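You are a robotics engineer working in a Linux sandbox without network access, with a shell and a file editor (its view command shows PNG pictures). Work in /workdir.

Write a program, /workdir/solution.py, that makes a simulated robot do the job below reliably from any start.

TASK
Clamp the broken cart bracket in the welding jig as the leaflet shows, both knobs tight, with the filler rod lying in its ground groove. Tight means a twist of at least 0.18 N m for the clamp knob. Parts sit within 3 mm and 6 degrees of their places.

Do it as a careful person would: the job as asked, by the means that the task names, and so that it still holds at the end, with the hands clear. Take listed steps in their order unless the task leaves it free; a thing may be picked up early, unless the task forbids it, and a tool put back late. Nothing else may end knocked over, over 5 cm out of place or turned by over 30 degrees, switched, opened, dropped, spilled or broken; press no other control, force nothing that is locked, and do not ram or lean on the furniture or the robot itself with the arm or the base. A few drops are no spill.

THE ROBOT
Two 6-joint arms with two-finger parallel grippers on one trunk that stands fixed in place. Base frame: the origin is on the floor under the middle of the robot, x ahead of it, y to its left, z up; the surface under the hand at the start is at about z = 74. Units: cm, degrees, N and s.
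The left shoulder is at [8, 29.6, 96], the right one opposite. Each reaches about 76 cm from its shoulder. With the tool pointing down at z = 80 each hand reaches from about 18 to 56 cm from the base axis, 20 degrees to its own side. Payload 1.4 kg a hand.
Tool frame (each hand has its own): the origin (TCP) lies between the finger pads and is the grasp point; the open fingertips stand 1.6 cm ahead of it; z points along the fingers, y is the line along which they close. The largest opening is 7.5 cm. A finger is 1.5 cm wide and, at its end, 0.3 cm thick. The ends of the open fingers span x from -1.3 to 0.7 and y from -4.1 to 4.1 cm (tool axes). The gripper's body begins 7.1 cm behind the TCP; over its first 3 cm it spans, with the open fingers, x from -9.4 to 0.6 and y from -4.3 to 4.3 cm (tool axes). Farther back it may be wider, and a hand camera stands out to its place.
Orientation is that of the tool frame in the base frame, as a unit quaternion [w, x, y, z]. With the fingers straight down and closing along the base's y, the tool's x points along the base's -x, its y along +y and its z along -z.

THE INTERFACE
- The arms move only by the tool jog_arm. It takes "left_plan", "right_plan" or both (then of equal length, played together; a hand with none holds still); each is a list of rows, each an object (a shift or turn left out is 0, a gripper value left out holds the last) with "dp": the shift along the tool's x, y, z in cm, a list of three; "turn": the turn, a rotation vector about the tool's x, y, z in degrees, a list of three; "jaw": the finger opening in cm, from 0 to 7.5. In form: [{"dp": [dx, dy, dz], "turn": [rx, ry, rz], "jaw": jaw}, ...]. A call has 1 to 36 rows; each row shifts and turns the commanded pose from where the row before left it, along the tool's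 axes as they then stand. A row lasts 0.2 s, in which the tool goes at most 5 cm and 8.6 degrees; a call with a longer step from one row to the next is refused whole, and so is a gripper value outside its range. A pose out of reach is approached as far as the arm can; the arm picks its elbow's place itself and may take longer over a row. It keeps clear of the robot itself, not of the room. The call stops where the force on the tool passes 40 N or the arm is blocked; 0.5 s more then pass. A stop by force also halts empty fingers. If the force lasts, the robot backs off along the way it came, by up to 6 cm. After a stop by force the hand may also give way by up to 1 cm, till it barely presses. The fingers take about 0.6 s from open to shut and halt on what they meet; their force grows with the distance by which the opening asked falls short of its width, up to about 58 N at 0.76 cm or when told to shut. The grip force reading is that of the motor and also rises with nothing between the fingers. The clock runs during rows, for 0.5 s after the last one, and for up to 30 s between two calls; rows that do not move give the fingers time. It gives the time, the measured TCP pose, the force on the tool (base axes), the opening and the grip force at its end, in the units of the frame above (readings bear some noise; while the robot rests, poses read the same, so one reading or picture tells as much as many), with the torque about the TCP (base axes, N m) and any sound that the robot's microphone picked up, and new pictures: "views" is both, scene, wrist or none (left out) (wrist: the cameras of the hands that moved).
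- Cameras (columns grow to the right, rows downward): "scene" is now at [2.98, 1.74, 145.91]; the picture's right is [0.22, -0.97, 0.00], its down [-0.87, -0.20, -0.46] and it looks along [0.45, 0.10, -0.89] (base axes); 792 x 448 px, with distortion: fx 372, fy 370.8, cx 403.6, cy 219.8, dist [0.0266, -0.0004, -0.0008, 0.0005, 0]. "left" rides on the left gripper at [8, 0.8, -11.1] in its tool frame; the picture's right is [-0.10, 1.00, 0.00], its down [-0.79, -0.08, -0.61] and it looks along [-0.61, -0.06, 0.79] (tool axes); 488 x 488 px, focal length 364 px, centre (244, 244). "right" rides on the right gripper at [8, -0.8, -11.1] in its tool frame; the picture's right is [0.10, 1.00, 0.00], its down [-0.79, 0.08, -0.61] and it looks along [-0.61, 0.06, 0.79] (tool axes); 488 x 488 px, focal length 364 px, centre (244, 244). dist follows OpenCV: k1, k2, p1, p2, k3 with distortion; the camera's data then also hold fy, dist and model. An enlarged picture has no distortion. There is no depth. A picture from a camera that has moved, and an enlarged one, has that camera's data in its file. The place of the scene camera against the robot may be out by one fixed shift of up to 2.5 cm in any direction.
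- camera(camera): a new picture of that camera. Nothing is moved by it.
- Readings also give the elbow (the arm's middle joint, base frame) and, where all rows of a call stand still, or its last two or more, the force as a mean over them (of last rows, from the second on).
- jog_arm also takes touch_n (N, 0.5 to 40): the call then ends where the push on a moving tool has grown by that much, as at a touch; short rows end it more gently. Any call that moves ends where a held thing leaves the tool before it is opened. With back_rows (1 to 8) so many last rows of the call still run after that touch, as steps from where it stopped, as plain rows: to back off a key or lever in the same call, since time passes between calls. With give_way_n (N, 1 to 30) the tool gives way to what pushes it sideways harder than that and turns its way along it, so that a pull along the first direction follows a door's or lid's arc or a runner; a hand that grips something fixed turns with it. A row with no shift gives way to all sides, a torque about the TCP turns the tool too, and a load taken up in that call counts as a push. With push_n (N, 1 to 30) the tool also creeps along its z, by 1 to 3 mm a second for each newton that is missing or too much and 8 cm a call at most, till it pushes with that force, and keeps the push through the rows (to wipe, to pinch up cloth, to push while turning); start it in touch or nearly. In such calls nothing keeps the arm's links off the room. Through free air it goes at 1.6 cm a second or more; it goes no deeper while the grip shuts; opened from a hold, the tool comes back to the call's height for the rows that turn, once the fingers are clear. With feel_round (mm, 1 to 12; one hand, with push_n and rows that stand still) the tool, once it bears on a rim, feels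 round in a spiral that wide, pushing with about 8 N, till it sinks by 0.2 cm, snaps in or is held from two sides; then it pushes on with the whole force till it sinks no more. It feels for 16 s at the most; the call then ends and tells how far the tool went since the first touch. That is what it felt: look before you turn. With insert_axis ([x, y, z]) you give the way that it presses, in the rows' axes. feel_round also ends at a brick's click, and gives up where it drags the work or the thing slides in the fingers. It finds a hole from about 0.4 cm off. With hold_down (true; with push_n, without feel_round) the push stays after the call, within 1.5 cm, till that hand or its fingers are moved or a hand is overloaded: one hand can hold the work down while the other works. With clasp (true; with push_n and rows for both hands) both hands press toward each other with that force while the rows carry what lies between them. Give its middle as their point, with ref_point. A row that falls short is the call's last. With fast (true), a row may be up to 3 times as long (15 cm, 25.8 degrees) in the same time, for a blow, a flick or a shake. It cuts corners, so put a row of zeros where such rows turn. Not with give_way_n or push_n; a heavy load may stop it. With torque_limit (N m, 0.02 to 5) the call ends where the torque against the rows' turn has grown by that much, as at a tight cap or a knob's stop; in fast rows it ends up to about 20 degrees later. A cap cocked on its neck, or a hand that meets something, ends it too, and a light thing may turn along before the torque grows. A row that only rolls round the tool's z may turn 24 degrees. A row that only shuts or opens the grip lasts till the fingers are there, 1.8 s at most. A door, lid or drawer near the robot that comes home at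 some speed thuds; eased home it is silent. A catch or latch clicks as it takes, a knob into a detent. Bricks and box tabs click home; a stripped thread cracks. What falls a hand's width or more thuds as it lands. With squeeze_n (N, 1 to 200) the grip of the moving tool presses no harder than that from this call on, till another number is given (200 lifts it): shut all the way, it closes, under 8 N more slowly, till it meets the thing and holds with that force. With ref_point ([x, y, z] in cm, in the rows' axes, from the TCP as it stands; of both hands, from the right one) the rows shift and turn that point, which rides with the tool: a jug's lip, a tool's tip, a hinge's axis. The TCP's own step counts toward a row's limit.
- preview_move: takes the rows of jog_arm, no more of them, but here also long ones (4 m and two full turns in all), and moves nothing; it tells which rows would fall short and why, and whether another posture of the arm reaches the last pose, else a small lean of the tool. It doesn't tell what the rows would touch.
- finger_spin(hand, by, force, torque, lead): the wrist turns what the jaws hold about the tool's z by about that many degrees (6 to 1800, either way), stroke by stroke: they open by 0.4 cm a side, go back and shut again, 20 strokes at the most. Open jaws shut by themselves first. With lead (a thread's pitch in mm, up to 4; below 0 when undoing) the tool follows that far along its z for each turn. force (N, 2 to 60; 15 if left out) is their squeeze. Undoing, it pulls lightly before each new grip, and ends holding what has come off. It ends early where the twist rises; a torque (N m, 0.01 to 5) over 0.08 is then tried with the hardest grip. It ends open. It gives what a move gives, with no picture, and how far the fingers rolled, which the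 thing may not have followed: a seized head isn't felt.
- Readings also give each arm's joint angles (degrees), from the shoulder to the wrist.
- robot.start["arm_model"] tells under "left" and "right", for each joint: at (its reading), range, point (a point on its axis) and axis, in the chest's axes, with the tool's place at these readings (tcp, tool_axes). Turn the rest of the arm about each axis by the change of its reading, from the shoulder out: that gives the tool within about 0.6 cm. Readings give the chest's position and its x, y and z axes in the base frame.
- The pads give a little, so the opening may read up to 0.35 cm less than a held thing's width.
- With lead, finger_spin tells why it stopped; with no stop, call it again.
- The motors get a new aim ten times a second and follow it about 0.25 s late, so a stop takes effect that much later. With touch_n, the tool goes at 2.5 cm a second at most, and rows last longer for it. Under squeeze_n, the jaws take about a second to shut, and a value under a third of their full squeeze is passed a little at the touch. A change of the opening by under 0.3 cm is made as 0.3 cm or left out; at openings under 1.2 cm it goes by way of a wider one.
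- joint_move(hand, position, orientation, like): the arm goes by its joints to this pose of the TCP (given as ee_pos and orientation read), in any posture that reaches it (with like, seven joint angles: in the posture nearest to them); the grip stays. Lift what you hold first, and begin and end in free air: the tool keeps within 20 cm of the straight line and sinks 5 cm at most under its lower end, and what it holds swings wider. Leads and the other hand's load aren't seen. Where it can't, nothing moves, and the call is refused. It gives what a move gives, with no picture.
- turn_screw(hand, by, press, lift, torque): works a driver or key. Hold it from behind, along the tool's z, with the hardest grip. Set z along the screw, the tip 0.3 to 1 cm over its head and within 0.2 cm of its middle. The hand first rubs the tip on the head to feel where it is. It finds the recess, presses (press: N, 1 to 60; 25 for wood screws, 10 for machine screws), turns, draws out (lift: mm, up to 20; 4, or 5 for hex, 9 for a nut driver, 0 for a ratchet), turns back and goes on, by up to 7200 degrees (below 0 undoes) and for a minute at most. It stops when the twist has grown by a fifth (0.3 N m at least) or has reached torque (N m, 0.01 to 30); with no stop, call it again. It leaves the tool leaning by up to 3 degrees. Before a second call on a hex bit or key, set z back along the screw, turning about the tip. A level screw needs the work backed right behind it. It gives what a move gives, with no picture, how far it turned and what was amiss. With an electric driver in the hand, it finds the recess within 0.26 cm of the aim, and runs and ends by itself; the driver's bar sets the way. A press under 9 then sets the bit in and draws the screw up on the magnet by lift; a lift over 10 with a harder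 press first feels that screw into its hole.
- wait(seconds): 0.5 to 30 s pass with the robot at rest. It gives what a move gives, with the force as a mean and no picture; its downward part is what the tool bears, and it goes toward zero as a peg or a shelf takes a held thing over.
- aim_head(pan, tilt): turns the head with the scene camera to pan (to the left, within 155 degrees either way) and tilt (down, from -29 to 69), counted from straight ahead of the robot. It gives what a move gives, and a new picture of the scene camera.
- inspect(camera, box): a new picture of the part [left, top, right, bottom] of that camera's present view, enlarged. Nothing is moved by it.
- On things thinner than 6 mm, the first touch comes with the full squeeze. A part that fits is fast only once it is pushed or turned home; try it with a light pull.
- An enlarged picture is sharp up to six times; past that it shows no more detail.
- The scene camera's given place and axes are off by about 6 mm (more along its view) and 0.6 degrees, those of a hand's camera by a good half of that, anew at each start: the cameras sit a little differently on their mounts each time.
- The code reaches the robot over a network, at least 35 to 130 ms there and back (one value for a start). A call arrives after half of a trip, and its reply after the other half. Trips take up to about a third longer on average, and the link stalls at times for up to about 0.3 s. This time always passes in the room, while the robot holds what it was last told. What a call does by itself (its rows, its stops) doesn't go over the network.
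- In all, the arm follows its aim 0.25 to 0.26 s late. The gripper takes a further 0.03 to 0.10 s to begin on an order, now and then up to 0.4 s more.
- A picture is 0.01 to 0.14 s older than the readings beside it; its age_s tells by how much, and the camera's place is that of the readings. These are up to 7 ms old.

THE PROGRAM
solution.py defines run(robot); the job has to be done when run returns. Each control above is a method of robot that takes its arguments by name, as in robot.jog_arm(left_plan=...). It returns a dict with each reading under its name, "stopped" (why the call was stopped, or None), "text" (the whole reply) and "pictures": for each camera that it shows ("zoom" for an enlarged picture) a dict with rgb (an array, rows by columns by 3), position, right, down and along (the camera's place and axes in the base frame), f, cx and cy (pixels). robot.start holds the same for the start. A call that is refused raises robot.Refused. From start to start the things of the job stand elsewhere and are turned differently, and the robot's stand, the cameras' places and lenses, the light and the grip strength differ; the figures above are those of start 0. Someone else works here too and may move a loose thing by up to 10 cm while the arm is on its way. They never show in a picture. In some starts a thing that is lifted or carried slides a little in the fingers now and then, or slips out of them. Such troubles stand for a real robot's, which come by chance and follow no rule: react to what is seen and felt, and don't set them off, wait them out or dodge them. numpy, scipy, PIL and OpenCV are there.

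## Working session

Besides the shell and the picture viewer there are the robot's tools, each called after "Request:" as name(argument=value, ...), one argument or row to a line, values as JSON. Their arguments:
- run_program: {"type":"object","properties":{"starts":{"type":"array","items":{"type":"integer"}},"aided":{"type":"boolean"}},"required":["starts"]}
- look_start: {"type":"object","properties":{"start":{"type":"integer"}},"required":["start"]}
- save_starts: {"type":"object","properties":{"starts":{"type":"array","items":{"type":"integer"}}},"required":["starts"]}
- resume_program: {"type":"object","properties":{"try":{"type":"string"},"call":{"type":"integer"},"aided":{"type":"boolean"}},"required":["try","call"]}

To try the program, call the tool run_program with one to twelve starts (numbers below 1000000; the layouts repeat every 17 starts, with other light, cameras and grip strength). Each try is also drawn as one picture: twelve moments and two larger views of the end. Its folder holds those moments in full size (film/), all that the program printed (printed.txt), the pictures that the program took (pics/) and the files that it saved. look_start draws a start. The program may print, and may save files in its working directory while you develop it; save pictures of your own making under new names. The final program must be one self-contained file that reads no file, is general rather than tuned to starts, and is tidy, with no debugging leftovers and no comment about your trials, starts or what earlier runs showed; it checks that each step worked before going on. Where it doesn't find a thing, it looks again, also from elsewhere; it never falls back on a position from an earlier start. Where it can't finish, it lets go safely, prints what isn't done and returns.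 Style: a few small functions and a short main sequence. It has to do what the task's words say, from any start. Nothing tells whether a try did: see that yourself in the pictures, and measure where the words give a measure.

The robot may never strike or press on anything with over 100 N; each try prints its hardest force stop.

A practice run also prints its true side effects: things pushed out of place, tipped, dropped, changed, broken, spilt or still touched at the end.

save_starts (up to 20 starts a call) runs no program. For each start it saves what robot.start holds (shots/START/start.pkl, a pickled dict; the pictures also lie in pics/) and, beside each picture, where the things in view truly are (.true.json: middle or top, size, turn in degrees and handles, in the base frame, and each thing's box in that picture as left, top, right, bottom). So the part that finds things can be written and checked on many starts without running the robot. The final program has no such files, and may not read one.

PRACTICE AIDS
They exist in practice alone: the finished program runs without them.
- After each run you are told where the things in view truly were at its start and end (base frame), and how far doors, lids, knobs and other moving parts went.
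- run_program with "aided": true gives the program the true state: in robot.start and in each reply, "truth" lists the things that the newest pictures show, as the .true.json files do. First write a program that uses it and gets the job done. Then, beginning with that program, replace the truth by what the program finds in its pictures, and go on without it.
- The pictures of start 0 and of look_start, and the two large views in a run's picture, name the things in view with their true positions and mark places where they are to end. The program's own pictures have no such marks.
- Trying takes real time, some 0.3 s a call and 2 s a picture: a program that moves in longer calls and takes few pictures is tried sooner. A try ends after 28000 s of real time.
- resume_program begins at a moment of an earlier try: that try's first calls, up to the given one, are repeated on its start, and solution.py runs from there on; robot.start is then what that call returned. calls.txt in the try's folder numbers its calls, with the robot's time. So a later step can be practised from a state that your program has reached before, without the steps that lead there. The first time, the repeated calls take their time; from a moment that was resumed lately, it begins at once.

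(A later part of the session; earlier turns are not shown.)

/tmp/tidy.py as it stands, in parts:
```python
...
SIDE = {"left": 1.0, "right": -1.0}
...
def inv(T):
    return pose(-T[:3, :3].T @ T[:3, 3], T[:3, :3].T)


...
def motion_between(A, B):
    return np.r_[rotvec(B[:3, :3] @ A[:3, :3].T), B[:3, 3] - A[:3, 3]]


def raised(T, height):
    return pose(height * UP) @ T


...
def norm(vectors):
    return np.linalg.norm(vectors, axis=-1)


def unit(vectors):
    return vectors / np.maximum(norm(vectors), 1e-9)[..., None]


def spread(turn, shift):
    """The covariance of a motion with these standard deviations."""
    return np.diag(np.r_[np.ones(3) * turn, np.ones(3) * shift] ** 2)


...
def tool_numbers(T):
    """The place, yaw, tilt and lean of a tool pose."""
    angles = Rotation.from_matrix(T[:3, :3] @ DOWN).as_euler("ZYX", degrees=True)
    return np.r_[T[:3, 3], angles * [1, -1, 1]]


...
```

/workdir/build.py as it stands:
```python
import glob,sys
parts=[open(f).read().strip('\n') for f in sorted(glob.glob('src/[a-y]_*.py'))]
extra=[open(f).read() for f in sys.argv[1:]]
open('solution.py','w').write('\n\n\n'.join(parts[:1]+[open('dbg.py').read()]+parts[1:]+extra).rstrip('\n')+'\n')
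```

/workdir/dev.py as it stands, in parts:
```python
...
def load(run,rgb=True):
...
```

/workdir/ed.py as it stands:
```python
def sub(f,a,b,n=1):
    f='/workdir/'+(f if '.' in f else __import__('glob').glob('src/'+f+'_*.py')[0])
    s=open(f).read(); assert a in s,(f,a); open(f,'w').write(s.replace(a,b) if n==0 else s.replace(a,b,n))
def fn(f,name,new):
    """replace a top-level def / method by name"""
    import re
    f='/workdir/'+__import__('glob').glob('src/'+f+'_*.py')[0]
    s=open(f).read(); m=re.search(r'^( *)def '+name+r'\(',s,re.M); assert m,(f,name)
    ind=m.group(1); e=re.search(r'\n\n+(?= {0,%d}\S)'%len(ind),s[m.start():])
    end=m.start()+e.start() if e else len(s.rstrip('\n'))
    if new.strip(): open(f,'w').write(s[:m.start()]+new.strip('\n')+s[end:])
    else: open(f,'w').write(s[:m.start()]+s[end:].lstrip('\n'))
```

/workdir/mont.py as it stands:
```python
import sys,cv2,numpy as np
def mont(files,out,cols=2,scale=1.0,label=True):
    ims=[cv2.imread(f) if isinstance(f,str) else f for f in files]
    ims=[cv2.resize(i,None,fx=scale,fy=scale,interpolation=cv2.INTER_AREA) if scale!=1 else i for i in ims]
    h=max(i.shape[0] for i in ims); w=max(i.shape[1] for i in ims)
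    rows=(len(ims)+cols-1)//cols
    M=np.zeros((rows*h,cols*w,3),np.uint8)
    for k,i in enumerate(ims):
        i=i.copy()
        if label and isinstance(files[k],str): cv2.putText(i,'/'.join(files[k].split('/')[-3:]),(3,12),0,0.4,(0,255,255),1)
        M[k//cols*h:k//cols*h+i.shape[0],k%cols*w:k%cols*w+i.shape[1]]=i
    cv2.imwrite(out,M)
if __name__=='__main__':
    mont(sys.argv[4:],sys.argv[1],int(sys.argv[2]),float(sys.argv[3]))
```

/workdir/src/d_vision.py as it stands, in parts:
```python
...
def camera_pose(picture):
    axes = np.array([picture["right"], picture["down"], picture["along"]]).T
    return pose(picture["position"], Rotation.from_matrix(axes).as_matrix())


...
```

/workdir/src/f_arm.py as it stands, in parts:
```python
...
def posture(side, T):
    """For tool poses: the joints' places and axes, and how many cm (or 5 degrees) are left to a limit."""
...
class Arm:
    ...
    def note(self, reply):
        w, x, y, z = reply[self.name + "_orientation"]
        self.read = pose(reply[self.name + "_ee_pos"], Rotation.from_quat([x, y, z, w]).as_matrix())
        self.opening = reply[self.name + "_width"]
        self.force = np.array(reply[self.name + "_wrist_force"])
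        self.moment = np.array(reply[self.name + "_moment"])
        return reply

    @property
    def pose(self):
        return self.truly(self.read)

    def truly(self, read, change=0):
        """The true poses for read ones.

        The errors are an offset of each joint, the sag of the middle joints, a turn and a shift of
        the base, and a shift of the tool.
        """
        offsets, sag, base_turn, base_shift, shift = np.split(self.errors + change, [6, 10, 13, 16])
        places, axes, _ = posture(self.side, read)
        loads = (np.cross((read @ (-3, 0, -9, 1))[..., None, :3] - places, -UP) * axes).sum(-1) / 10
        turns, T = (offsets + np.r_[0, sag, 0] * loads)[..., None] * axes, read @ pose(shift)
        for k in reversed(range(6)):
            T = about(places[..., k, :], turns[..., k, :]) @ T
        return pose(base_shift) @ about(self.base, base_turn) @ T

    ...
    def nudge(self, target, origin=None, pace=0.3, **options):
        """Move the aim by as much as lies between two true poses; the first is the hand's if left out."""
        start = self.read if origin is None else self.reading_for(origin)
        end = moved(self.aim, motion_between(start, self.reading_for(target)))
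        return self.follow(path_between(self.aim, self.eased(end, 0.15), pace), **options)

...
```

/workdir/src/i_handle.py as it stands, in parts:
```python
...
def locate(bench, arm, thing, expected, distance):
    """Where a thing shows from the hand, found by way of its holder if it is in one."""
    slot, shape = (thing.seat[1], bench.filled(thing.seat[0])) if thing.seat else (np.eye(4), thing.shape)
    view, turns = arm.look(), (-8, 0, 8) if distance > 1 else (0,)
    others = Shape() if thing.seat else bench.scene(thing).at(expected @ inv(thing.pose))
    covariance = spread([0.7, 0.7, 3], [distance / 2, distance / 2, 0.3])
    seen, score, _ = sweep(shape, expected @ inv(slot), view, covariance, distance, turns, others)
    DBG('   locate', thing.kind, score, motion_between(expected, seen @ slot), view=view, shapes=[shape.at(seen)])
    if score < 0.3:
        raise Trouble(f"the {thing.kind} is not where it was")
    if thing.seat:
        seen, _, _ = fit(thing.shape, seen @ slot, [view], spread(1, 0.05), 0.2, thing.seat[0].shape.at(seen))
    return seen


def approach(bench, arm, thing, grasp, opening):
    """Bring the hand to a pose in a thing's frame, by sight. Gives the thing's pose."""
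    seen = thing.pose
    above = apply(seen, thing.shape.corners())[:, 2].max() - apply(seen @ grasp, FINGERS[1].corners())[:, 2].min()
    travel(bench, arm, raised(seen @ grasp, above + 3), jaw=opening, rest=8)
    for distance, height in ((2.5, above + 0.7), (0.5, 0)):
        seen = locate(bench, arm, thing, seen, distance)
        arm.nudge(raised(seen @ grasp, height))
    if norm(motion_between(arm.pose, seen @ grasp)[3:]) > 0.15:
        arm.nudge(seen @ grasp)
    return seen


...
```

```bash
cd /workdir; cat > t45.py <<'E'
from dev import *
import sys
def readpose(r,name):
    w,x,y,z=r[name+'_orientation']; return pose(r[name+'_ee_pos'],Rotation.from_quat([x,y,z,w]).as_matrix())
rows=[]
for run in sorted(glob.glob('runs/03[2-6]_start*')):
    try: L=pickle.load(open(run+'/log.pkl','rb'))
    except Exception: continue
    last=L[0][2]; mount={}
    for k,(n,arg,r) in enumerate(L):
        if n=='camera':
            name=arg['camera']; C=camera_pose(r['pictures'][name]); R=readpose(last,name)
            mount.setdefault(name,inv(R)@C)
            d=motion_between(R,C@inv(mount[name]))
            rows.append((run[5:],k,name,float(posture(SIDE[name],R)[2]),norm(d[3:]),norm(d[:3]),tool_numbers(R),last[name+'_joint angles'][3]))
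        if 'left_ee_pos' in r and n!='preview_move': last=r
s=np.array([r[3] for r in rows]); d=np.array([r[4] for r in rows]); a=np.array([r[5] for r in rows])
for lo,hi in ((-9,.2),(.2,.4),(.4,.6),(.6,.8),(.8,1.2),(1.2,2),(2,4),(4,99)):
    m=(s>=lo)&(s<hi)
    if m.any(): print(lo,hi,m.sum(),np.percentile(d[m],[50,90,99,100]),np.percentile(a[m],[50,90,99,100]))
for r in rows:
    if r[4]>0.12: print(r[0],r[1],r[2],'spare %.2f d %.2f a %.2f'%r[3:6],r[6],r[7])
E
python3 t45.py | head -70
```

```text
-9 0.2 9 [0.1  0.17 0.18 0.18] [0.09 0.14 0.15 0.15]
0.2 0.4 22 [0.14 0.17 0.18 0.18] [0.13 0.22 0.29 0.3 ]
0.4 0.6 38 [0.14 0.17 0.2  0.21] [0.14 0.21 0.26 0.27]
0.6 0.8 20 [0.08 0.14 0.19 0.21] [0.12 0.17 0.19 0.19]
0.8 1.2 42 [0.11 0.15 0.22 0.22] [0.12 0.18 0.22 0.22]
1.2 2 137 [0.11 0.15 0.2  0.22] [0.11 0.2  0.28 0.34]
2 4 515 [0.1  0.17 0.22 0.24] [0.11 0.18 0.23 0.31]
4 99 4357 [0.07 0.14 0.21 0.28] [0.12 0.19 0.27 0.48]
032_start102 24 left spare 9.82 d 0.13 a 0.09 [ 42.37   7.37  88.61 -80.21  23.99   5.48] 95.7
032_start102 41 right spare 8.51 d 0.13 a 0.05 [42.77 -3.15 88.58 80.74 22.51 -2.96] 83.3
032_start102 53 left spare 13.65 d 0.16 a 0.10 [ 30.95  -1.21  81.69 -93.38  24.8    4.81] 113.0
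032_start102 55 left spare 14.68 d 0.12 a 0.16 [ 30.37  -1.2   79.26 -94.02  24.7    4.7 ] 115.6
032_start102 177 right spare 4.81 d 0.16 a 0.10 [48.31  2.48 86.29 92.34 31.79 -4.38] 63.7
032_start102 180 right spare 4.87 d 0.15 a 0.09 [48.39  2.63 84.03 92.01 32.73 -2.53] 64.1
032_start102 182 right spare 5.05 d 0.15 a 0.05 [48.31  2.34 83.8  91.58 32.59 -2.24] 64.8
032_start102 184 right spare 5.12 d 0.16 a 0.17 [48.38  2.32 83.85 91.74 32.92 -2.46] 65.3
032_start102 186 right spare 5.20 d 0.14 a 0.17 [48.47  2.42 83.23 91.68 33.02 -2.53] 65.8
032_start102 194 right spare 5.92 d 0.17 a 0.07 [48.35  2.41 79.29 91.29 33.01 -2.07] 69.1
032_start102 210 left spare 2.53 d 0.13 a 0.09 [58.01 19.42 81.34 97.26  3.51 -6.24] 53.2
032_start102 212 left spare 2.51 d 0.16 a 0.09 [57.71 19.3  79.06 97.23  3.3  -5.65] 55.7
032_start102 220 left spare 8.26 d 0.16 a 0.18 [ 42.2    9.11  84.56 -89.31   7.75   5.4 ] 90.2
032_start102 223 left spare 9.44 d 0.14 a 0.12 [ 42.06   9.32  82.58 -89.17   8.9    6.03] 94.7
032_start102 225 left spare 9.56 d 0.16 a 0.12 [ 42.19   9.3   82.57 -89.21   9.22   6.36] 94.8
032_start102 227 left spare 9.56 d 0.15 a 0.15 [ 42.16   9.38  82.69 -88.98   9.32   6.43] 95.0
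032_start102 229 left spare 9.88 d 0.16 a 0.15 [ 42.21   9.36  81.69 -88.8    9.33   6.25] 95.7
032_start102 235 left spare 10.87 d 0.13 a 0.12 [ 42.17   9.39  78.96 -88.71   9.17   6.24] 97.7
032_start102 284 right spare 9.34 d 0.15 a 0.14 [42.7  -5.36 84.95 91.43 21.64 -3.57] 90.2
032_start102 287 right spare 10.64 d 0.15 a 0.12 [42.44 -4.89 82.47 91.42 23.23 -3.69] 94.2
032_start102 289 right spare 10.74 d 0.16 a 0.07 [42.43 -4.8  82.35 90.88 23.72 -3.41] 94.3
032_start102 291 right spare 10.73 d 0.17 a 0.11 [42.43 -4.79 82.36 90.97 23.74 -3.43] 94.3
032_start102 293 right spare 10.71 d 0.15 a 0.08 [42.49 -4.9  82.4  90.8  23.74 -3.4 ] 94.3
032_start102 295 right spare 11.04 d 0.15 a 0.11 [42.49 -4.89 81.6  90.9  23.8  -3.5 ] 95.0
032_start102 302 right spare 12.02 d 0.15 a 0.05 [42.54 -4.87 78.67 90.69 23.65 -3.29] 96.6
032_start102 391 right spare 14.59 d 0.13 a 0.09 [28.38 -4.85 79.98 90.82 22.84 -2.81] 127.7
032_start102 393 right spare 14.87 d 0.14 a 0.11 [28.18 -4.65 78.03 90.68 22.42 -2.2 ] 128.2
032_start102 433 right spare 4.04 d 0.15 a 0.10 [45.37  7.2  86.4  79.68 27.95 -2.87] 59.6
032_start102 436 right spare 4.74 d 0.15 a 0.09 [45.32  7.02 84.06 79.25 28.15 -2.16] 63.3
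032_start102 438 right spare 4.72 d 0.14 a 0.14 [45.39  7.08 84.   79.33 28.33 -2.17] 63.0
032_start102 446 right spare 4.81 d 0.15 a 0.20 [45.56  7.19 83.41 79.82 28.37 -2.79] 63.5
032_start102 458 right spare 4.70 d 0.15 a 0.12 [45.64  6.83 83.47 78.74 27.92 -2.14] 63.1
032_start102 482 right spare 4.65 d 0.13 a 0.16 [45.58  6.85 83.19 78.75 27.72 -1.83] 62.7
032_start102 494 right spare 4.75 d 0.16 a 0.14 [45.74  6.92 83.11 78.98 28.02 -2.44] 63.3
032_start102 510 right spare 5.02 d 0.13 a 0.06 [45.49  6.96 83.06 79.56 28.19 -2.74] 64.8
032_start102 526 right spare 3.35 d 0.13 a 0.05 [57.19 -6.92 81.78 84.06 36.55 -4.02] 55.2
032_start102 528 right spare 4.06 d 0.13 a 0.13 [56.61 -6.87 79.05 84.26 36.32 -3.58] 59.9
032_start103 102 left spare 3.41 d 0.13 a 0.18 [55.2  23.4  84.39 69.36 33.79  1.26] 55.4
032_start103 112 left spare 5.61 d 0.14 a 0.08 [ 47.59  -0.73  83.57 -87.17  34.5   -3.08] 67.8
032_start103 115 left spare 6.34 d 0.19 a 0.05 [ 47.54  -0.86  81.15 -87.24  35.1   -2.83] 71.1
032_start103 117 left spare 6.35 d 0.15 a 0.06 [ 47.49  -0.84  81.07 -87.21  35.02  -2.92] 71.3
032_start103 119 left spare 6.34 d 0.14 a 0.04 [ 47.55  -0.81  81.21 -87.24  35.1   -2.83] 71.2
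032_start103 121 left spare 6.51 d 0.13 a 0.15 [ 47.52  -0.76  80.62 -86.86  35.09  -2.95] 71.8
032_start103 125 left spare 6.60 d 0.14 a 0.13 [ 47.56  -0.74  79.02 -86.74  35.08  -3.33] 72.5
032_start103 150 left spare 5.01 d 0.15 a 0.11 [  47.69   16.04   83.55 -102.57   30.31   -2.66] 75.0
032_start103 153 left spare 5.27 d 0.16 a 0.07 [  47.52   16.03   81.13 -102.32   30.3    -3.33] 77.1
032_start103 155 left spare 5.29 d 0.17 a 0.10 [  47.59   15.97   80.27 -102.32   30.3    -3.33] 77.4
032_start103 159 left spare 5.28 d 0.15 a 0.10 [  47.63   16.04   79.03 -102.17   30.3    -3.53] 78.1
032_start103 183 left spare 4.29 d 0.12 a 0.16 [ 53.82  12.25  84.84 -86.66  45.26  -3.59] 61.1
032_start103 186 left spare 4.06 d 0.16 a 0.09 [ 53.41  12.21  82.75 -85.2   44.91  -6.72] 59.4
032_start103 188 left spare 3.97 d 0.13 a 0.06 [ 53.47  12.13  82.81 -85.41  44.92  -6.64] 59.1
032_start103 190 left spare 4.04 d 0.13 a 0.09 [ 53.36  12.07  82.72 -85.01  45.33  -7.09] 59.4
032_start103 192 left spare 3.93 d 0.18 a 0.10 [ 53.53  12.13  82.94 -85.07  45.08  -6.79] 58.7
032_start103 194 left spare 3.95 d 0.15 a 0.15 [ 53.44  12.19  82.8  -84.74  44.98  -7.19] 58.9
032_start103 196 left spare 4.18 d 0.16 a 0.08 [ 53.46  12.16  81.96 -85.15  45.27  -6.77] 60.4
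032_start103 205 left spare 4.48 d 0.16 a 0.09 [ 53.32  12.05  79.   -83.64  46.31  -8.46] 62.0
032_start103 229 left spare 4.88 d 0.17 a 0.15 [ 47.54  15.78  84.29 -88.21   4.34  -2.18] 70.1
032_start103 232 left spare 5.98 d 0.13 a 0.11 [ 47.5   15.79  81.93 -88.56   4.36  -1.51] 74.2
032_start103 238 left spare 6.12 d 0.12 a 0.15 [ 47.53  15.85  82.08 -88.59   4.2   -0.86] 75.0
032_start103 240 left spare 6.08 d 0.12 a 0.11 [ 47.48  15.9   82.04 -88.59   4.04  -1.02] 75.1
032_start103 242 left spare 6.37 d 0.14 a 0.13 [ 47.54  15.87  81.15 -88.59   4.04  -1.02] 75.8
032_start103 249 left spare 7.35 d 0.13 a 0.10 [ 47.45  15.79  78.37 -88.75   3.96  -0.94] 78.2Traceback (most recent call last):
  File "/workdir/t45.py", line 22, in <module>
    if r[4]>0.12: print(r[0],r[1],r[2],'spare %.2f d %.2f a %.2f'%r[3:6],r[6],r[7])
                  ~~~~~^^^^^^^^^^^^^^^^^^^^^^^^^^^^^^^^^^^^^^^^^^^^^^^^^^^^^^^^^^^^
BrokenPipeError: [Errno 32] Broken pipe
```

```bash
cd /workdir; awk '/STEP knob/{n++} n==1' runs/036_start132/dbg.txt | cut -c1-200 | head -52; for r in 035_start127 033_start149; do echo $r; grep -B3 -A3 "      at " runs/$r/dbg.txt | grep -B4 -A1 swing | cut -c1-160; done
```

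```text
[433 626s] STEP knob left 0.53 [39.95  2.06 76.7  42.21 35.   -0.  ] [55.92  6.3  82.76  6.41 35.    0.  ] twist 0.00 [-0.68  0.35  2.66] 5.21
[433 626s]    travel left [39.95  2.06 81.   42.21 35.   -0.  ] hits 0 3 cruise 85.88
[436 630s]    locate knob 0.56 [-0.19  0.34 -0.23 -0.04 -0.07  0.19] d079
[438 632s]    locate knob 0.55 [-0.2   0.23 -0.42  0.09  0.1   0.02] d080
[441 634s]    gripped 3.24 3.41 3.41 [ 0.07  0.08 -0.27 -0.11 -0.06 -0.06] [-0.1  0.9  0.2]
[442 636s]    travel left [55.87  6.29 85.28  6.41 35.08 -0.  ] hits 0 3 cruise 85.78
[446 642s]    measure 0.50 slid [-0.38  0.57  0.01  0.03  0.   -0.27] hand [ 0.01 -0.71  0.26  0.02 -0.24 -0.05] d081 d082
[446 642s]       miss [ 0.03 -0.04 -0.    0.15  0.24 -2.52] 0.29
[448 644s]       miss [ 0.02  0.11 -0.    0.14  0.21  0.02] 0.25
[450 646s]       miss [ 0.04  0.09 -0.    0.07  0.04  0.08] 0.08
[452 648s]       miss [ 0.05  0.14 -0.   -0.06  0.02  0.07] 0.07
[453 649s]       sink 0.71 [ 0.05 -0.21 -0.11  0.06  0.03 -0.48] [-0.3 -0.1  4.7] [ 0.    0.04 -0.02]
[454 650s]       at [-0.13 -0.45  0.59  0.18 -0.04 -0.05]
[455 653s]       swing 0 -72 True [0.2 0.1 2. ] [ 0.   -0.02  0.01] 3.22
[456 655s]       sink -1.10 [ 0.72  0.82 -0.08 -0.29  0.21  0.49] [ 0.4 -0.5 -1.3] [-0.06  0.02  0.01]
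[456 655s]    travel left [56.02  6.32 85.07  6.43 35.65 -0.39] hits 0 3 cruise 85.58
[460 662s]    measure 0.49 slid [-0.32  0.04 -0.07  0.03 -0.   -0.02] hand [-0.01 -0.57  0.23  0.07 -0.15 -0.05] d083 d084
[460 663s]       miss [-0.44  1.12 -0.   -0.1   0.1  -2.37] 0.14
[462 665s]       miss [ 0.16  0.09 -0.    0.05  0.2  -0.06] 0.21
[464 667s]       miss [ 0.12  0.   -0.    0.02  0.09 -0.01] 0.10
[466 669s]       miss [ 0.16  0.02 -0.   -0.04 -0.01  0.01] 0.04
[467 670s]       sink 0.77 [ 0.08 -0.11  0.14 -0.01  0.03 -0.54] [-2.9  0.6  5.7] [0.   0.08 0.04]
[468 671s]       at [-0.22 -0.35  0.72  0.07  0.06 -0.06]
[469 674s]       swing 0 -72 True [-2.3  0.2  1.9] [ 0.05  0.02 -0.04] 3.22
[470 675s]       sink -1.10 [ 0.79  0.74 -0.1  -0.24  0.2   0.46] [ 0.5 -0.3 -1.2] [-0.02 -0.02 -0.04]
[470 675s]    travel left [56.05  6.34 85.07  6.35 35.69 -0.66] hits 0 3 cruise 85.58
[474 682s]    measure 0.50 slid [ 0.04  0.75 -0.22  0.03 -0.01  0.  ] hand [-0.01 -0.76  0.27  0.05 -0.14 -0.06] d085 d086
[474 682s]       miss [ 0.46 -0.22 -0.   -0.01  0.08 -2.25] 0.08
[476 684s]       miss [ 0.17  0.32 -0.    0.   -0.02 -0.02] 0.02
[477 686s]       sink 0.80 [ 0.31  0.27 -0.26 -0.09  0.07 -0.65] [-3.6  1.8  5.5] [0.01 0.28 0.02]
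[478 687s]       at [ 0.12 -0.17  0.29 -0.16 -0.08 -0.13]
[479 691s]       swing 0 -72 True [-2.7  0.6  2.1] [ 0.2  -0.06  0.07] 3.22
[480 692s]       sink -1.10 [ 0.07 -0.22 -0.19  0.02 -0.01  0.25] [  0.8  -2.9 -10.5] [-0.18 -0.08  0.04]
[481 694s]       sink 0.90 [ 0.09  0.2   0.05 -0.05  0.01 -0.19] [-2.6 -0.1  1.1] [ 0.18 -0.12  0.05]
[483 696s]       swing -72 0 True [-1.7  1.   0.9] [0.   0.02 0.01] 5.02
[484 697s]    knob 0.52 [ 0.17 -0.23 -0.19 -0.   -0.03 -0.03] 6.07 d087
[486 702s]       swing 0 -73 True [-3.9  0.1 -1.8] [ 0.02 -0.46 -0.02] 3.22
[487 704s]       swing -72 0 True [ 0.6 -0.6 -0.5] [-0.02  0.02 -0.01] 5.02
[488 707s]       swing 0 -73 True [-1.6 -0.6 -0.5] [ 0.18 -0.08  0.06] 3.24
[489 709s]       swing -72 0 True [ 0.9 -0.5  0.6] [ 0.    0.   -0.02] 5.04
[490 713s]       swing 0 -73 True [-2.6 -0.3 -1.2] [ 0.08 -0.15 -0.02] 3.22
[491 715s]       swing -72 0 True [ 0.6 -0.1  0.6] [-0.03 -0.01 -0.03] 5.02
[492 718s]       swing 0 -73 True [-1.3 -1.2 -2.4] [ 0.01 -0.07  0.04] 3.26
[493 720s]       swing -72 0 True [ 1.5 -0.5  0.2] [ 0.    0.01 -0.01] 4.96
[494 724s]       swing 0 -73 True [-1.3 -0.1 -1.2] [-0.08 -0.06 -0.04] 3.26
[495 726s]       swing -72 0 True [ 0.2 -0.6 -0.3] [-0.02  0.    0.03] 4.96
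[496 727s]    knob 0.61 [ 0.24 -0.19 -4.43 -0.   -0.03  0.  ] 5.95 d088
[498 730s]       swing 0 -73 True [-1.2 -1.7 -0.7] [ 0.32 -0.26 -0.02] 3.26
[499 732s]       swing -72 0 True [-2.3  1.  -0.1] [-0.03 -0.02 -0.01] 4.96
[500 736s]       swing 0 -73 True [-1.2 -1.5 -0.9] [ 0.23 -0.12 -0.01] 3.28
[501 738s]       swing -72 0 True [ 0.1 -0.4  0.5] [-0.01  0.02 -0.01] 4.98
[502 740s]       swing 0 -73 True [-3.7 -0.3  0.1] [ 0.05 -0.07  0.07] 3.26
035_start127
[532 801s]       miss [-0.13 -0.21 -0.   -0.13  0.09 -0.25] 0.16
[534 802s]       miss [-0.06 -0.39 -0.    0.03  0.16  0.01] 0.16
[537 805s]       sink 0.73 [ 0.14 -0.16 -0.05  0.02  0.04 -0.49] [ 0.3 -0.4  4.2] [-0.07  0.02  0.  ]
[538 806s]       at [-0.79 -0.28  0.36  0.04  0.09 -0.07]
[539 808s]       swing 0 -72 True [-1.4 -2.5  1.4] [ 0.01 -0.03  0.02] 3.20
[540 810s]       sink -1.10 [-0.84  0.8   0.08 -0.21 -0.21  0.65] [ 1.3  1.2 -0.1] [ 0.04 -0.01 -0.01]
--
[550 823s]       miss [ 0.02  0.12  0.   -0.07  0.06  0.12] 0.09
[552 824s]       miss [ 0.03  0.11  0.   -0.07  0.05  0.11] 0.09
[553 826s]       sink 0.67 [ 0.1  -0.11  0.04 -0.    0.06 -0.4 ] [ 0.4 -0.1  3.6] [-0.06  0.04 -0.01]
[554 827s]       at [-0.97 -0.09  0.19  0.07  0.19 -0.11]
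[555 830s]       swing 0 -72 True [-1.5 -1.6  0.5] [ 0.04 -0.02 -0.03] 3.20
[556 832s]       sink -1.10 [-0.52  0.81 -0.4  -0.27 -0.19  0.71] [ 1.1  0.5 -1.3] [ 0.   -0.01  0.02]
--
[568 849s]       miss [-0.19  0.   -0.   -0.   -0.13  0.16] 0.13
[570 851s]       miss [ 0.07 -0.13 -0.    0.07 -0.03  0.17] 0.07
[571 852s]       sink 0.61 [-0.16 -0.04  0.15  0.02 -0.05 -0.45] [ 0.   0.2 -0.2] [ 0.04 -0.02 -0.03]
[572 853s]       at [-0.46  0.01  0.48 -0.03 -0.02 -0.17]
[573 857s]       swing 0 -72 True [-2.1 -3.1 -1.3] [ 0.25 -0.03  0.05] 3.20
[574 859s]       sink -1.10 [ 0.13  0.26 -0.07  0.03  0.03  0.24] [  2.6  -0.1 -11.5] [ 0.05 -0.24  0.  ]
--
[700 1152s]       miss [-0.21  0.11  0.   -0.13  0.16 -0.03] 0.21
[702 1155s]       miss [-0.2   0.06  0.   -0.07  0.01  0.01] 0.07
[703 1157s]       sink 0.77 [-0.32  0.21  0.06 -0.12 -0.06 -0.58] [-1.9 -1.9  5.5] [-0.08 -0.17  0.07]
[704 1158s]       at [-0.04  0.08 -0.01 -0.08 -0.02 -0.15]
[705 1162s]       swing 0 -72 True [-2.3 -2.6  3.7] [ 0.15 -0.11  0.04] 3.20
[706 1164s]       sink -1.10 [ 0.03  0.24 -0.11  0.04  0.04  0.25] [  1.1  -1.7 -10.8] [ 0.3  -0.21 -0.01]
033_start149
[555 889s]       miss [-0.07 -0.3  -0.    0.08  0.02  0.08] 0.09
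[557 891s]       miss [ 0.16 -0.12 -0.   -0.05 -0.04  0.18] 0.06
[558 892s]       sink 0.60 [-0.13 -0.36  0.08  0.06  0.02 -0.31] [0.2 0.  0. ] [-0.01  0.01  0.03]
[559 893s]       at [-0.38 -0.31  0.99  0.16  0.05 -0.04]
[560 896s]       swing 0 -72 True [-3.4  0.7  0.4] [0.02 0.01 0.06] 3.23
[561 897s]       sink -1.10 [ 0.09  0.33 -0.09  0.    0.    0.8 ] [ 1.  -0.4  0.3] [ 0.   -0.03  0.01]
--
[567 907s]       miss [-0.21  0.11 -0.    0.12  0.18 -0.02] 0.21
[569 908s]       miss [ 0.18  0.03 -0.   -0.03  0.06  0.03] 0.06
[570 910s]       sink 0.75 [-0.05  0.11 -0.25 -0.11 -0.01 -0.54] [-1.3 -1.1  6. ] [0.1  0.13 0.01]
[571 911s]       at [-0.24 -0.06  0.11 -0.08 -0.13 -0.15]
[572 914s]       swing 0 -72 True [-1.7 -0.6  1.5] [-0.01  0.09  0.07] 3.23
[573 916s]       sink -1.10 [ 0.29  0.04 -0.35  0.03  0.01  0.28] [  1.   -3.6 -11. ] [-0.22 -0.04  0.  ]
--
[764 1381s]       miss [-0.03  0.17 -0.   -0.01 -0.32 -2.61] 0.32
[766 1384s]       miss [-0.28  0.64 -0.   -0.01  0.04  0.17] 0.04
[767 1386s]       sink 0.61 [ 0.01  0.05 -0.15  0.02 -0.11 -0.39] [ 0.  -0.5  3.4] [-0.11  0.03 -0.01]
[768 1387s]       at [ 0.26 -0.59  1.16  0.04 -0.13 -0.13]
[769 1391s]       swing 0 -72 True [-2.6 -1.4  4. ] [-0.02  0.07  0.01] 3.23
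[770 1393s]       sink -1.10 [ 0.2   0.25 -0.17 -0.    0.15  0.24] [ 0.9 -0.2 -8.2] [-0.02 -0.21 -0.01]
```

```bash
cd /workdir; python3 - <<'E'
from ed import *
sub('f','''    def truly(self, read, change=0):''','''    @property
    def mean_pose(self):
        """The same on average: a stretched arm sways slowly about its aim."""
        return self.truly(self.aim if posture(self.side, self.aim)[2] < 0.6 else self.read)

    def truly(self, read, change=0):''')
sub('i','''        arm.nudge(raised(seen @ grasp, height))
    if norm(motion_between(arm.pose, seen @ grasp)[3:]) > 0.15:
        arm.nudge(seen @ grasp)''','''        arm.nudge(raised(seen @ grasp, height), arm.mean_pose)
    if norm(motion_between(arm.mean_pose, seen @ grasp)[3:]) > 0.15:
        arm.nudge(seen @ grasp, arm.mean_pose)''')
sub('i','''    covariance = spread([0.7, 0.7, 3], [distance / 2, distance / 2, 0.3])''','''    from_above = unit(view.camera[:3, 3] - expected[:3, 3])[2]    # a view from the side tells little of the heading
    covariance = spread([0.7, 0.7, np.clip(6 * from_above, 0.3, 3)], [distance / 2, distance / 2, 0.3])''')
E
python3 build.py; rm -rf old/src_run037; cp -r src old/src_run037
```

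```text
(no output)
```

Request:
run_program(
  starts=[200,217,234,251,196,197,187,189],
)

```text
start 200: the program ran to its end; ended at 1432 s after 817 calls; force stops 0; side effects: none; picture: runs/037_start200/film.png
truly, at the start (base frame, cm): backing block middle [36.0, 11.5, 75.0], turned -6.0 degrees; heel bar middle [55.7, -26.8, 75.4], turned 36.0 degrees; locating pin middle [64.2, 24.6, 77.2], turned -91.0 degrees; locating pin middle [64.1, 20.2, 77.2], turned -91.0 degrees; round bracket half middle [52.8, 35.6, 75.0], turned 85.0 degrees; square bracket half middle [41.9, -22.7, 75.0], turned 15.0 degrees; clamp strap middle [46.4, 23.4, 74.5], turned 26.0 degrees; clamp strap middle [37.3, 21.3, 74.5], turned -59.0 degrees; filler rod middle [42.3, -12.5, 75.6], turned -54.0 degrees; clamp knob middle [75.7, -21.7, 75.1], turned 129.0 degrees; clamp knob middle [39.7, 2.4, 75.1], turned -84.0 degrees; drink holder middle [37.5, -48.8, 76.8], turned -90.0 degrees; console lid middle [46.5, -44.5, 75.2], turned -90.0 degrees; stem cap middle [36.5, -60.5, 74.7], turned -90.0 degrees; ball cup middle [54.5, -40.5, 75.1], turned -90.0 degrees; ball cup middle [54.5, -47.1, 75.1], turned -90.0 degrees
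truly, at the end (base frame, cm): backing block middle [52.4, 1.9, 75.4], turned 90.0 degrees; heel bar middle [58.3, 2.0, 77.0], turned -90.0 degrees; locating pin middle [52.5, -6.5, 77.1], turned 91.0 degrees; locating pin middle [52.5, 10.5, 77.1], turned 174.0 degrees; round bracket half middle [52.5, 7.5, 77.4], turned -90.0 degrees; square bracket half middle [52.5, -3.4, 77.4], turned -90.0 degrees; clamp strap middle [55.4, -2.2, 78.9], turned -91.0 degrees; clamp strap middle [55.4, 6.2, 78.9], turned -91.0 degrees; filler rod middle [42.3, -12.5, 75.6], turned -54.0 degrees; clamp knob middle [77.4, -21.2, 75.1], turned 156.0 degrees; clamp knob middle [55.6, 6.2, 80.5], turned 150.0 degrees; drink holder middle [37.5, -48.8, 76.8], turned -90.0 degrees; rod rest middle [42.3, -12.5, 74.8], turned -54.0 degrees; console lid middle [46.5, -44.5, 75.2], turned -90.0 degrees
Not done (the knob is out of reach): knob, rod

start 217: the program ran to its end; ended at 1231 s after 794 calls; force stops 0; side effects: none; picture: runs/037_start217/film.png
truly, at the start (base frame, cm): backing block middle [36.0, 11.6, 75.0], turned -6.0 degrees; heel bar middle [55.7, -26.7, 75.4], turned 36.0 degrees; locating pin middle [64.2, 24.6, 77.2], turned -91.0 degrees; locating pin middle [64.1, 20.2, 77.2], turned -91.0 degrees; round bracket half middle [52.8, 35.7, 75.0], turned 85.0 degrees; square bracket half middle [41.9, -22.7, 75.0], turned 15.0 degrees; clamp strap middle [46.4, 23.4, 74.5], turned 26.0 degrees; clamp strap middle [37.3, 21.3, 74.5], turned -59.0 degrees; filler rod middle [42.4, -12.5, 75.6], turned -54.0 degrees; clamp knob middle [75.7, -21.6, 75.1], turned 129.0 degrees; clamp knob middle [39.7, 2.5, 75.1], turned -84.0 degrees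; drink holder middle [37.5, -48.8, 76.8], turned -90.0 degrees; console lid middle [46.5, -44.5, 75.2], turned -90.0 degrees; stem cap middle [36.5, -60.5, 74.7], turned -90.0 degrees; ball cup middle [54.5, -40.5, 75.1], turned -90.0 degrees; ball cup middle [54.5, -47.1, 75.1], turned -90.0 degrees
truly, at the end (base frame, cm): backing block middle [52.5, 2.1, 75.4], turned 90.0 degrees; heel bar middle [58.3, 2.0, 77.0], turned -90.0 degrees; locating pin middle [52.5, -6.5, 77.1], turned 50.0 degrees; locating pin middle [52.5, 10.6, 77.1], turned -90.0 degrees; round bracket half middle [52.5, 7.5, 77.4], turned -90.0 degrees; square bracket half middle [52.5, -3.4, 77.4], turned -90.0 degrees; clamp strap middle [55.4, -2.2, 78.9], turned -91.0 degrees; clamp strap middle [55.4, 6.2, 78.9], turned -91.0 degrees; filler rod middle [42.4, -12.5, 75.6], turned -54.0 degrees; clamp knob middle [86.8, -20.8, 75.4], turned 139.0 degrees; clamp knob middle [55.6, 6.3, 80.5], turned 144.0 degrees; drink holder middle [37.5, -48.8, 76.8], turned -90.0 degrees; console lid middle [46.5, -44.5, 75.2], turned -90.0 degrees; rod rest middle [42.4, -12.5, 74.8], turned -54.0 degrees
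Not done (the knob is out of reach): knob, rod

start 234: the program ran to its end; ended at 1365 s after 784 calls; force stops 0; side effects: none; picture: runs/037_start234/film.png
truly, at the start (base frame, cm): backing block middle [36.0, 11.5, 75.0], turned -6.0 degrees; heel bar middle [55.7, -26.8, 75.4], turned 36.0 degrees; locating pin middle [64.2, 24.6, 77.2], turned -91.0 degrees; locating pin middle [64.1, 20.2, 77.2], turned -91.0 degrees; round bracket half middle [52.8, 35.6, 75.0], turned 85.0 degrees; square bracket half middle [41.9, -22.7, 75.0], turned 15.0 degrees; clamp strap middle [46.4, 23.4, 74.5], turned 26.0 degrees; clamp strap middle [37.3, 21.3, 74.5], turned -59.0 degrees; filler rod middle [42.3, -12.5, 75.6], turned -54.0 degrees; clamp knob middle [39.7, 2.4, 75.1], turned -84.0 degrees; rod rest middle [42.3, -12.5, 74.8], turned -54.0 degrees
truly, at the end (base frame, cm): backing block middle [52.4, 2.0, 75.4], turned 90.0 degrees; heel bar middle [58.3, 1.9, 77.0], turned -90.0 degrees; locating pin middle [52.5, -6.5, 77.1], turned 39.0 degrees; locating pin middle [52.5, 10.5, 77.1], turned 127.0 degrees; round bracket half middle [52.5, 7.5, 77.4], turned -91.0 degrees; square bracket half middle [52.8, -3.4, 77.4], turned -95.0 degrees; clamp strap middle [55.4, -2.2, 78.9], turned -91.0 degrees; clamp strap middle [55.4, 6.2, 78.9], turned -92.0 degrees; filler rod middle [42.3, -12.5, 75.6], turned -54.0 degrees; clamp knob middle [79.2, -24.0, 75.1], turned 11.0 degrees; clamp knob middle [55.6, 6.2, 80.5], turned 144.0 degrees; drink holder middle [37.5, -48.8, 76.8], turned -90.0 degrees; console lid middle [46.5, -44.5, 75.2], turned -90.0 degrees; rod rest middle [42.3, -12.5, 74.8], turned -54.0 degrees
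Not done (the knob is out of reach): knob, rod

start 251: the program ran to its end; ended at 1251 s after 779 calls; force stops 0; side effects: none; picture: runs/037_start251/film.png
truly, at the start (base frame, cm): backing block middle [36.0, 11.5, 75.0], turned -6.0 degrees; heel bar middle [55.7, -26.8, 75.4], turned 36.0 degrees; locating pin middle [64.2, 24.6, 77.2], turned -91.0 degrees; locating pin middle [64.1, 20.2, 77.2], turned -91.0 degrees; round bracket half middle [52.8, 35.6, 75.0], turned 85.0 degrees; square bracket half middle [41.9, -22.7, 75.0], turned 15.0 degrees; clamp strap middle [46.4, 23.4, 74.5], turned 26.0 degrees; clamp strap middle [37.3, 21.3, 74.5], turned -59.0 degrees; filler rod middle [42.3, -12.5, 75.6], turned -54.0 degrees; clamp knob middle [75.7, -21.7, 75.1], turned 129.0 degrees; clamp knob middle [39.7, 2.4, 75.1], turned -84.0 degrees; drink holder middle [37.5, -48.8, 76.8], turned -90.0 degrees; console lid middle [46.5, -44.5, 75.2], turned -90.0 degrees; stem cap middle [36.5, -60.5, 74.7], turned -90.0 degrees; ball cup middle [54.5, -40.5, 75.1], turned -90.0 degrees; ball cup middle [54.5, -47.1, 75.1], turned -90.0 degrees
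truly, at the end (base frame, cm): backing block middle [52.5, 1.9, 75.4], turned 90.0 degrees; heel bar middle [58.3, 2.0, 77.0], turned -90.0 degrees; locating pin middle [52.5, -6.5, 77.1], turned 101.0 degrees; locating pin middle [52.5, 10.5, 77.1], turned -90.0 degrees; round bracket half middle [52.5, 7.4, 77.4], turned -90.0 degrees; square bracket half middle [52.5, -3.4, 77.4], turned -90.0 degrees; clamp strap middle [55.4, -2.2, 78.9], turned -91.0 degrees; clamp strap middle [55.3, 6.2, 78.9], turned -91.0 degrees; filler rod middle [42.3, -12.5, 75.6], turned -54.0 degrees; clamp knob middle [83.2, -20.0, 75.1], turned -113.0 degrees; clamp knob middle [55.6, 6.2, 80.5], turned 149.0 degrees; drink holder middle [37.5, -48.8, 76.8], turned -90.0 degrees; console lid middle [46.5, -44.5, 75.2], turned -90.0 degrees; rod rest middle [42.3, -12.5, 74.8], turned -54.0 degrees
Not done (the knob is out of reach): knob, rod

start 196: the program ran to its end; ended at 1025 s after 674 calls; force stops 0; side effects: none; picture: runs/037_start196/film.png
truly, at the start (base frame, cm): backing block middle [54.7, -2.6, 75.0], turned 31.0 degrees; heel bar middle [52.5, -41.4, 75.4], turned -21.0 degrees; locating pin middle [42.8, 17.4, 77.2], turned -66.0 degrees; locating pin middle [44.6, 13.4, 77.2], turned -66.0 degrees; round bracket half middle [33.6, 24.2, 75.0], turned -3.0 degrees; square bracket half middle [28.9, -36.1, 75.0], turned 160.0 degrees; clamp strap middle [64.3, 17.1, 74.5], turned -14.0 degrees; clamp strap middle [28.9, 13.4, 74.5], turned -153.0 degrees; filler rod middle [40.3, -32.9, 75.6], turned -59.0 degrees; clamp knob middle [26.2, -15.9, 75.1], turned 27.0 degrees; clamp knob middle [45.4, -26.2, 75.1], turned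 -98.0 degrees; pin block middle [43.7, 15.4, 75.1], turned -66.0 degrees; rod rest middle [40.3, -32.9, 74.8], turned -59.0 degrees
truly, at the end (base frame, cm): backing block middle [42.5, -8.0, 75.4], turned 90.0 degrees; heel bar middle [48.3, -8.0, 77.0], turned 90.0 degrees; locating pin middle [42.5, 0.5, 77.1], turned -90.0 degrees; locating pin middle [42.5, -16.6, 77.1], turned -90.0 degrees; round bracket half middle [42.5, -2.6, 77.4], turned -90.0 degrees; square bracket half middle [42.6, -13.6, 77.4], turned -90.0 degrees; clamp strap middle [45.4, -12.3, 78.9], turned -90.0 degrees; clamp strap middle [45.4, -3.9, 78.9], turned -90.0 degrees; filler rod middle [42.5, -8.1, 78.2], turned -90.0 degrees; clamp knob middle [45.7, -12.3, 80.5], turned -73.0 degrees; clamp knob middle [45.6, -3.8, 80.5], turned 157.0 degrees; rod rest middle [40.3, -32.9, 74.8], turned -59.0 degrees; pin block middle [43.6, 15.4, 75.1], turned -66.0 degrees; drink holder middle [27.5, -58.8, 76.8], turned -90.0 degrees; console lid middle [36.5, -54.5, 75.2], turned -90.0 degrees; ball cup middle [44.5, -50.5, 75.1], turned -90.0 degrees
Done.

start 197: the program ran to its end; ended at 1282 s after 832 calls; force stops 0; side effects: none; picture: runs/037_start197/film.png
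truly, at the start (base frame, cm): backing block middle [31.6, 8.5, 75.0], turned 62.0 degrees; heel bar middle [68.2, -35.8, 75.4], turned 81.0 degrees; locating pin middle [55.8, 24.7, 77.2], turned -103.0 degrees; locating pin middle [54.8, 20.5, 77.2], turned -103.0 degrees; round bracket half middle [32.9, 24.5, 75.0], turned 105.0 degrees; square bracket half middle [53.7, -29.7, 75.0], turned 59.0 degrees; clamp strap middle [44.8, 41.3, 74.5], turned -96.0 degrees; clamp strap middle [53.7, 14.6, 74.5], turned -84.0 degrees; filler rod middle [35.3, -15.5, 75.6], turned -68.0 degrees; clamp knob middle [35.8, -7.6, 75.1], turned 141.0 degrees; clamp knob middle [42.8, -33.2, 75.1], turned -99.0 degrees; rod rest middle [35.3, -15.5, 74.8], turned -68.0 degrees; pin block middle [55.3, 22.6, 75.1], turned -103.0 degrees
truly, at the end (base frame, cm): backing block middle [47.5, -3.0, 75.4], turned -90.0 degrees; heel bar middle [53.3, -3.0, 77.0], turned -90.0 degrees; locating pin middle [47.5, 5.5, 77.1], turned 90.0 degrees; locating pin middle [47.5, -11.5, 77.1], turned -145.0 degrees; round bracket half middle [47.5, 2.4, 77.4], turned -90.0 degrees; square bracket half middle [47.5, -8.4, 77.4], turned -90.0 degrees; clamp strap middle [50.4, 1.2, 78.9], turned -91.0 degrees; clamp strap middle [50.4, -7.3, 78.9], turned -90.0 degrees; filler rod middle [47.5, -3.0, 78.3], turned -90.0 degrees; clamp knob middle [50.8, 1.2, 80.5], turned 0.0 degrees; clamp knob middle [50.6, -7.2, 80.5], turned 151.0 degrees; rod rest middle [35.3, -15.5, 74.8], turned -68.0 degrees; drink holder middle [32.5, -53.8, 76.8], turned -90.0 degrees; console lid middle [41.5, -49.5, 75.2], turned -90.0 degrees
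Done.

start 187: the program ran to its end; ended at 1100 s after 733 calls; force stops 0; side effects: none; picture: runs/037_start187/film.png
truly, at the start (base frame, cm): backing block middle [31.6, 0.7, 75.0], turned 177.0 degrees; heel bar middle [41.0, -15.5, 75.4], turned -175.0 degrees; locating pin middle [37.3, 23.4, 77.2], turned -73.0 degrees; locating pin middle [38.6, 19.2, 77.2], turned -73.0 degrees; round bracket half middle [57.0, 23.2, 75.0], turned 96.0 degrees; square bracket half middle [63.1, -30.6, 75.0], turned -112.0 degrees; clamp strap middle [37.5, 41.2, 74.5], turned 102.0 degrees; clamp strap middle [24.4, 6.3, 74.5], turned -57.0 degrees; filler rod middle [39.8, -21.3, 75.6], turned -73.0 degrees; clamp knob middle [37.0, -29.0, 75.1], turned 79.0 degrees; clamp knob middle [56.5, -7.3, 75.1], turned -80.0 degrees; drink holder middle [27.5, -48.8, 76.8], turned -90.0 degrees; console lid middle [36.5, -44.5, 75.2], turned -90.0 degrees; ball cup middle [44.5, -40.5, 75.1], turned -90.0 degrees; ball cup middle [44.5, -47.1, 75.1], turned -90.0 degrees; pin block middle [37.9, 21.3, 75.1], turned -73.0 degrees
truly, at the end (base frame, cm): backing block middle [42.6, 2.0, 75.4], turned -90.0 degrees; heel bar middle [48.3, 2.0, 77.0], turned 90.0 degrees; locating pin middle [42.5, -6.5, 77.1], turned -90.0 degrees; locating pin middle [42.5, 10.5, 77.1], turned -90.0 degrees; round bracket half middle [42.6, 7.4, 77.4], turned -90.0 degrees; square bracket half middle [42.5, -3.5, 77.4], turned -90.0 degrees; clamp strap middle [45.3, 6.2, 78.9], turned -90.0 degrees; clamp strap middle [45.4, -2.2, 78.9], turned -90.0 degrees; filler rod middle [42.6, 2.0, 78.2], turned -89.0 degrees; clamp knob middle [45.8, 6.2, 80.5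], turned 6.0 degrees; clamp knob middle [45.6, -2.2, 80.5], turned 151.0 degrees; drink holder middle [27.5, -48.8, 76.8], turned -90.0 degrees; pin block middle [37.9, 21.3, 75.1], turned -73.0 degrees; console lid middle [36.5, -44.5, 75.2], turned -90.0 degrees; rod rest middle [39.8, -21.3, 74.8], turned -73.0 degrees; ball cup middle [44.5, -40.5, 75.1], turned -90.0 degrees
Done.

start 189: the program ran to its end; ended at 1017 s after 684 calls; force stops 0; side effects: none; picture: runs/037_start189/film.png
truly, at the start (base frame, cm): backing block middle [31.5, 19.5, 75.0], turned 156.0 degrees; heel bar middle [31.5, -31.7, 75.4], turned 99.0 degrees; locating pin middle [54.7, 28.2, 77.2], turned -105.0 degrees; locating pin middle [53.5, 23.9, 77.2], turned -105.0 degrees; round bracket half middle [33.5, 5.9, 75.0], turned -162.0 degrees; square bracket half middle [59.2, -25.6, 75.0], turned -135.0 degrees; clamp strap middle [36.7, 34.3, 74.5], turned 101.0 degrees; clamp strap middle [73.3, 22.4, 74.5], turned -74.0 degrees; filler rod middle [36.8, -13.9, 75.6], turned -93.0 degrees; clamp knob middle [41.6, -20.1, 75.1], turned -123.0 degrees; clamp knob middle [30.7, -4.6, 75.1], turned -19.0 degrees; rod rest middle [36.8, -13.9, 74.8], turned -93.0 degrees; pin block middle [54.1, 26.0, 75.1], turned -105.0 degrees
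truly, at the end (base frame, cm): backing block middle [47.5, -3.0, 75.4], turned 90.0 degrees; heel bar middle [53.3, -3.0, 77.0], turned -90.0 degrees; locating pin middle [47.5, -11.5, 77.1], turned 90.0 degrees; locating pin middle [47.5, 5.5, 77.1], turned 90.0 degrees; round bracket half middle [47.5, 2.4, 77.4], turned -90.0 degrees; square bracket half middle [47.6, -8.6, 77.4], turned -90.0 degrees; clamp strap middle [50.4, 1.1, 78.9], turned -90.0 degrees; clamp strap middle [50.4, -7.3, 78.9], turned -90.0 degrees; filler rod middle [47.6, -3.1, 78.2], turned -90.0 degrees; clamp knob middle [50.6, 1.3, 80.5], turned 141.0 degrees; clamp knob middle [50.6, -7.3, 80.5], turned -151.0 degrees; drink holder middle [32.5, -53.8, 76.8], turned -90.0 degrees; rod rest middle [36.8, -13.9, 74.8], turned -93.0 degrees; console lid middle [41.5, -49.5, 75.2], turned -90.0 degrees; ball cup middle [49.5, -45.5, 75.1], turned -90.0 degrees
Done.
```

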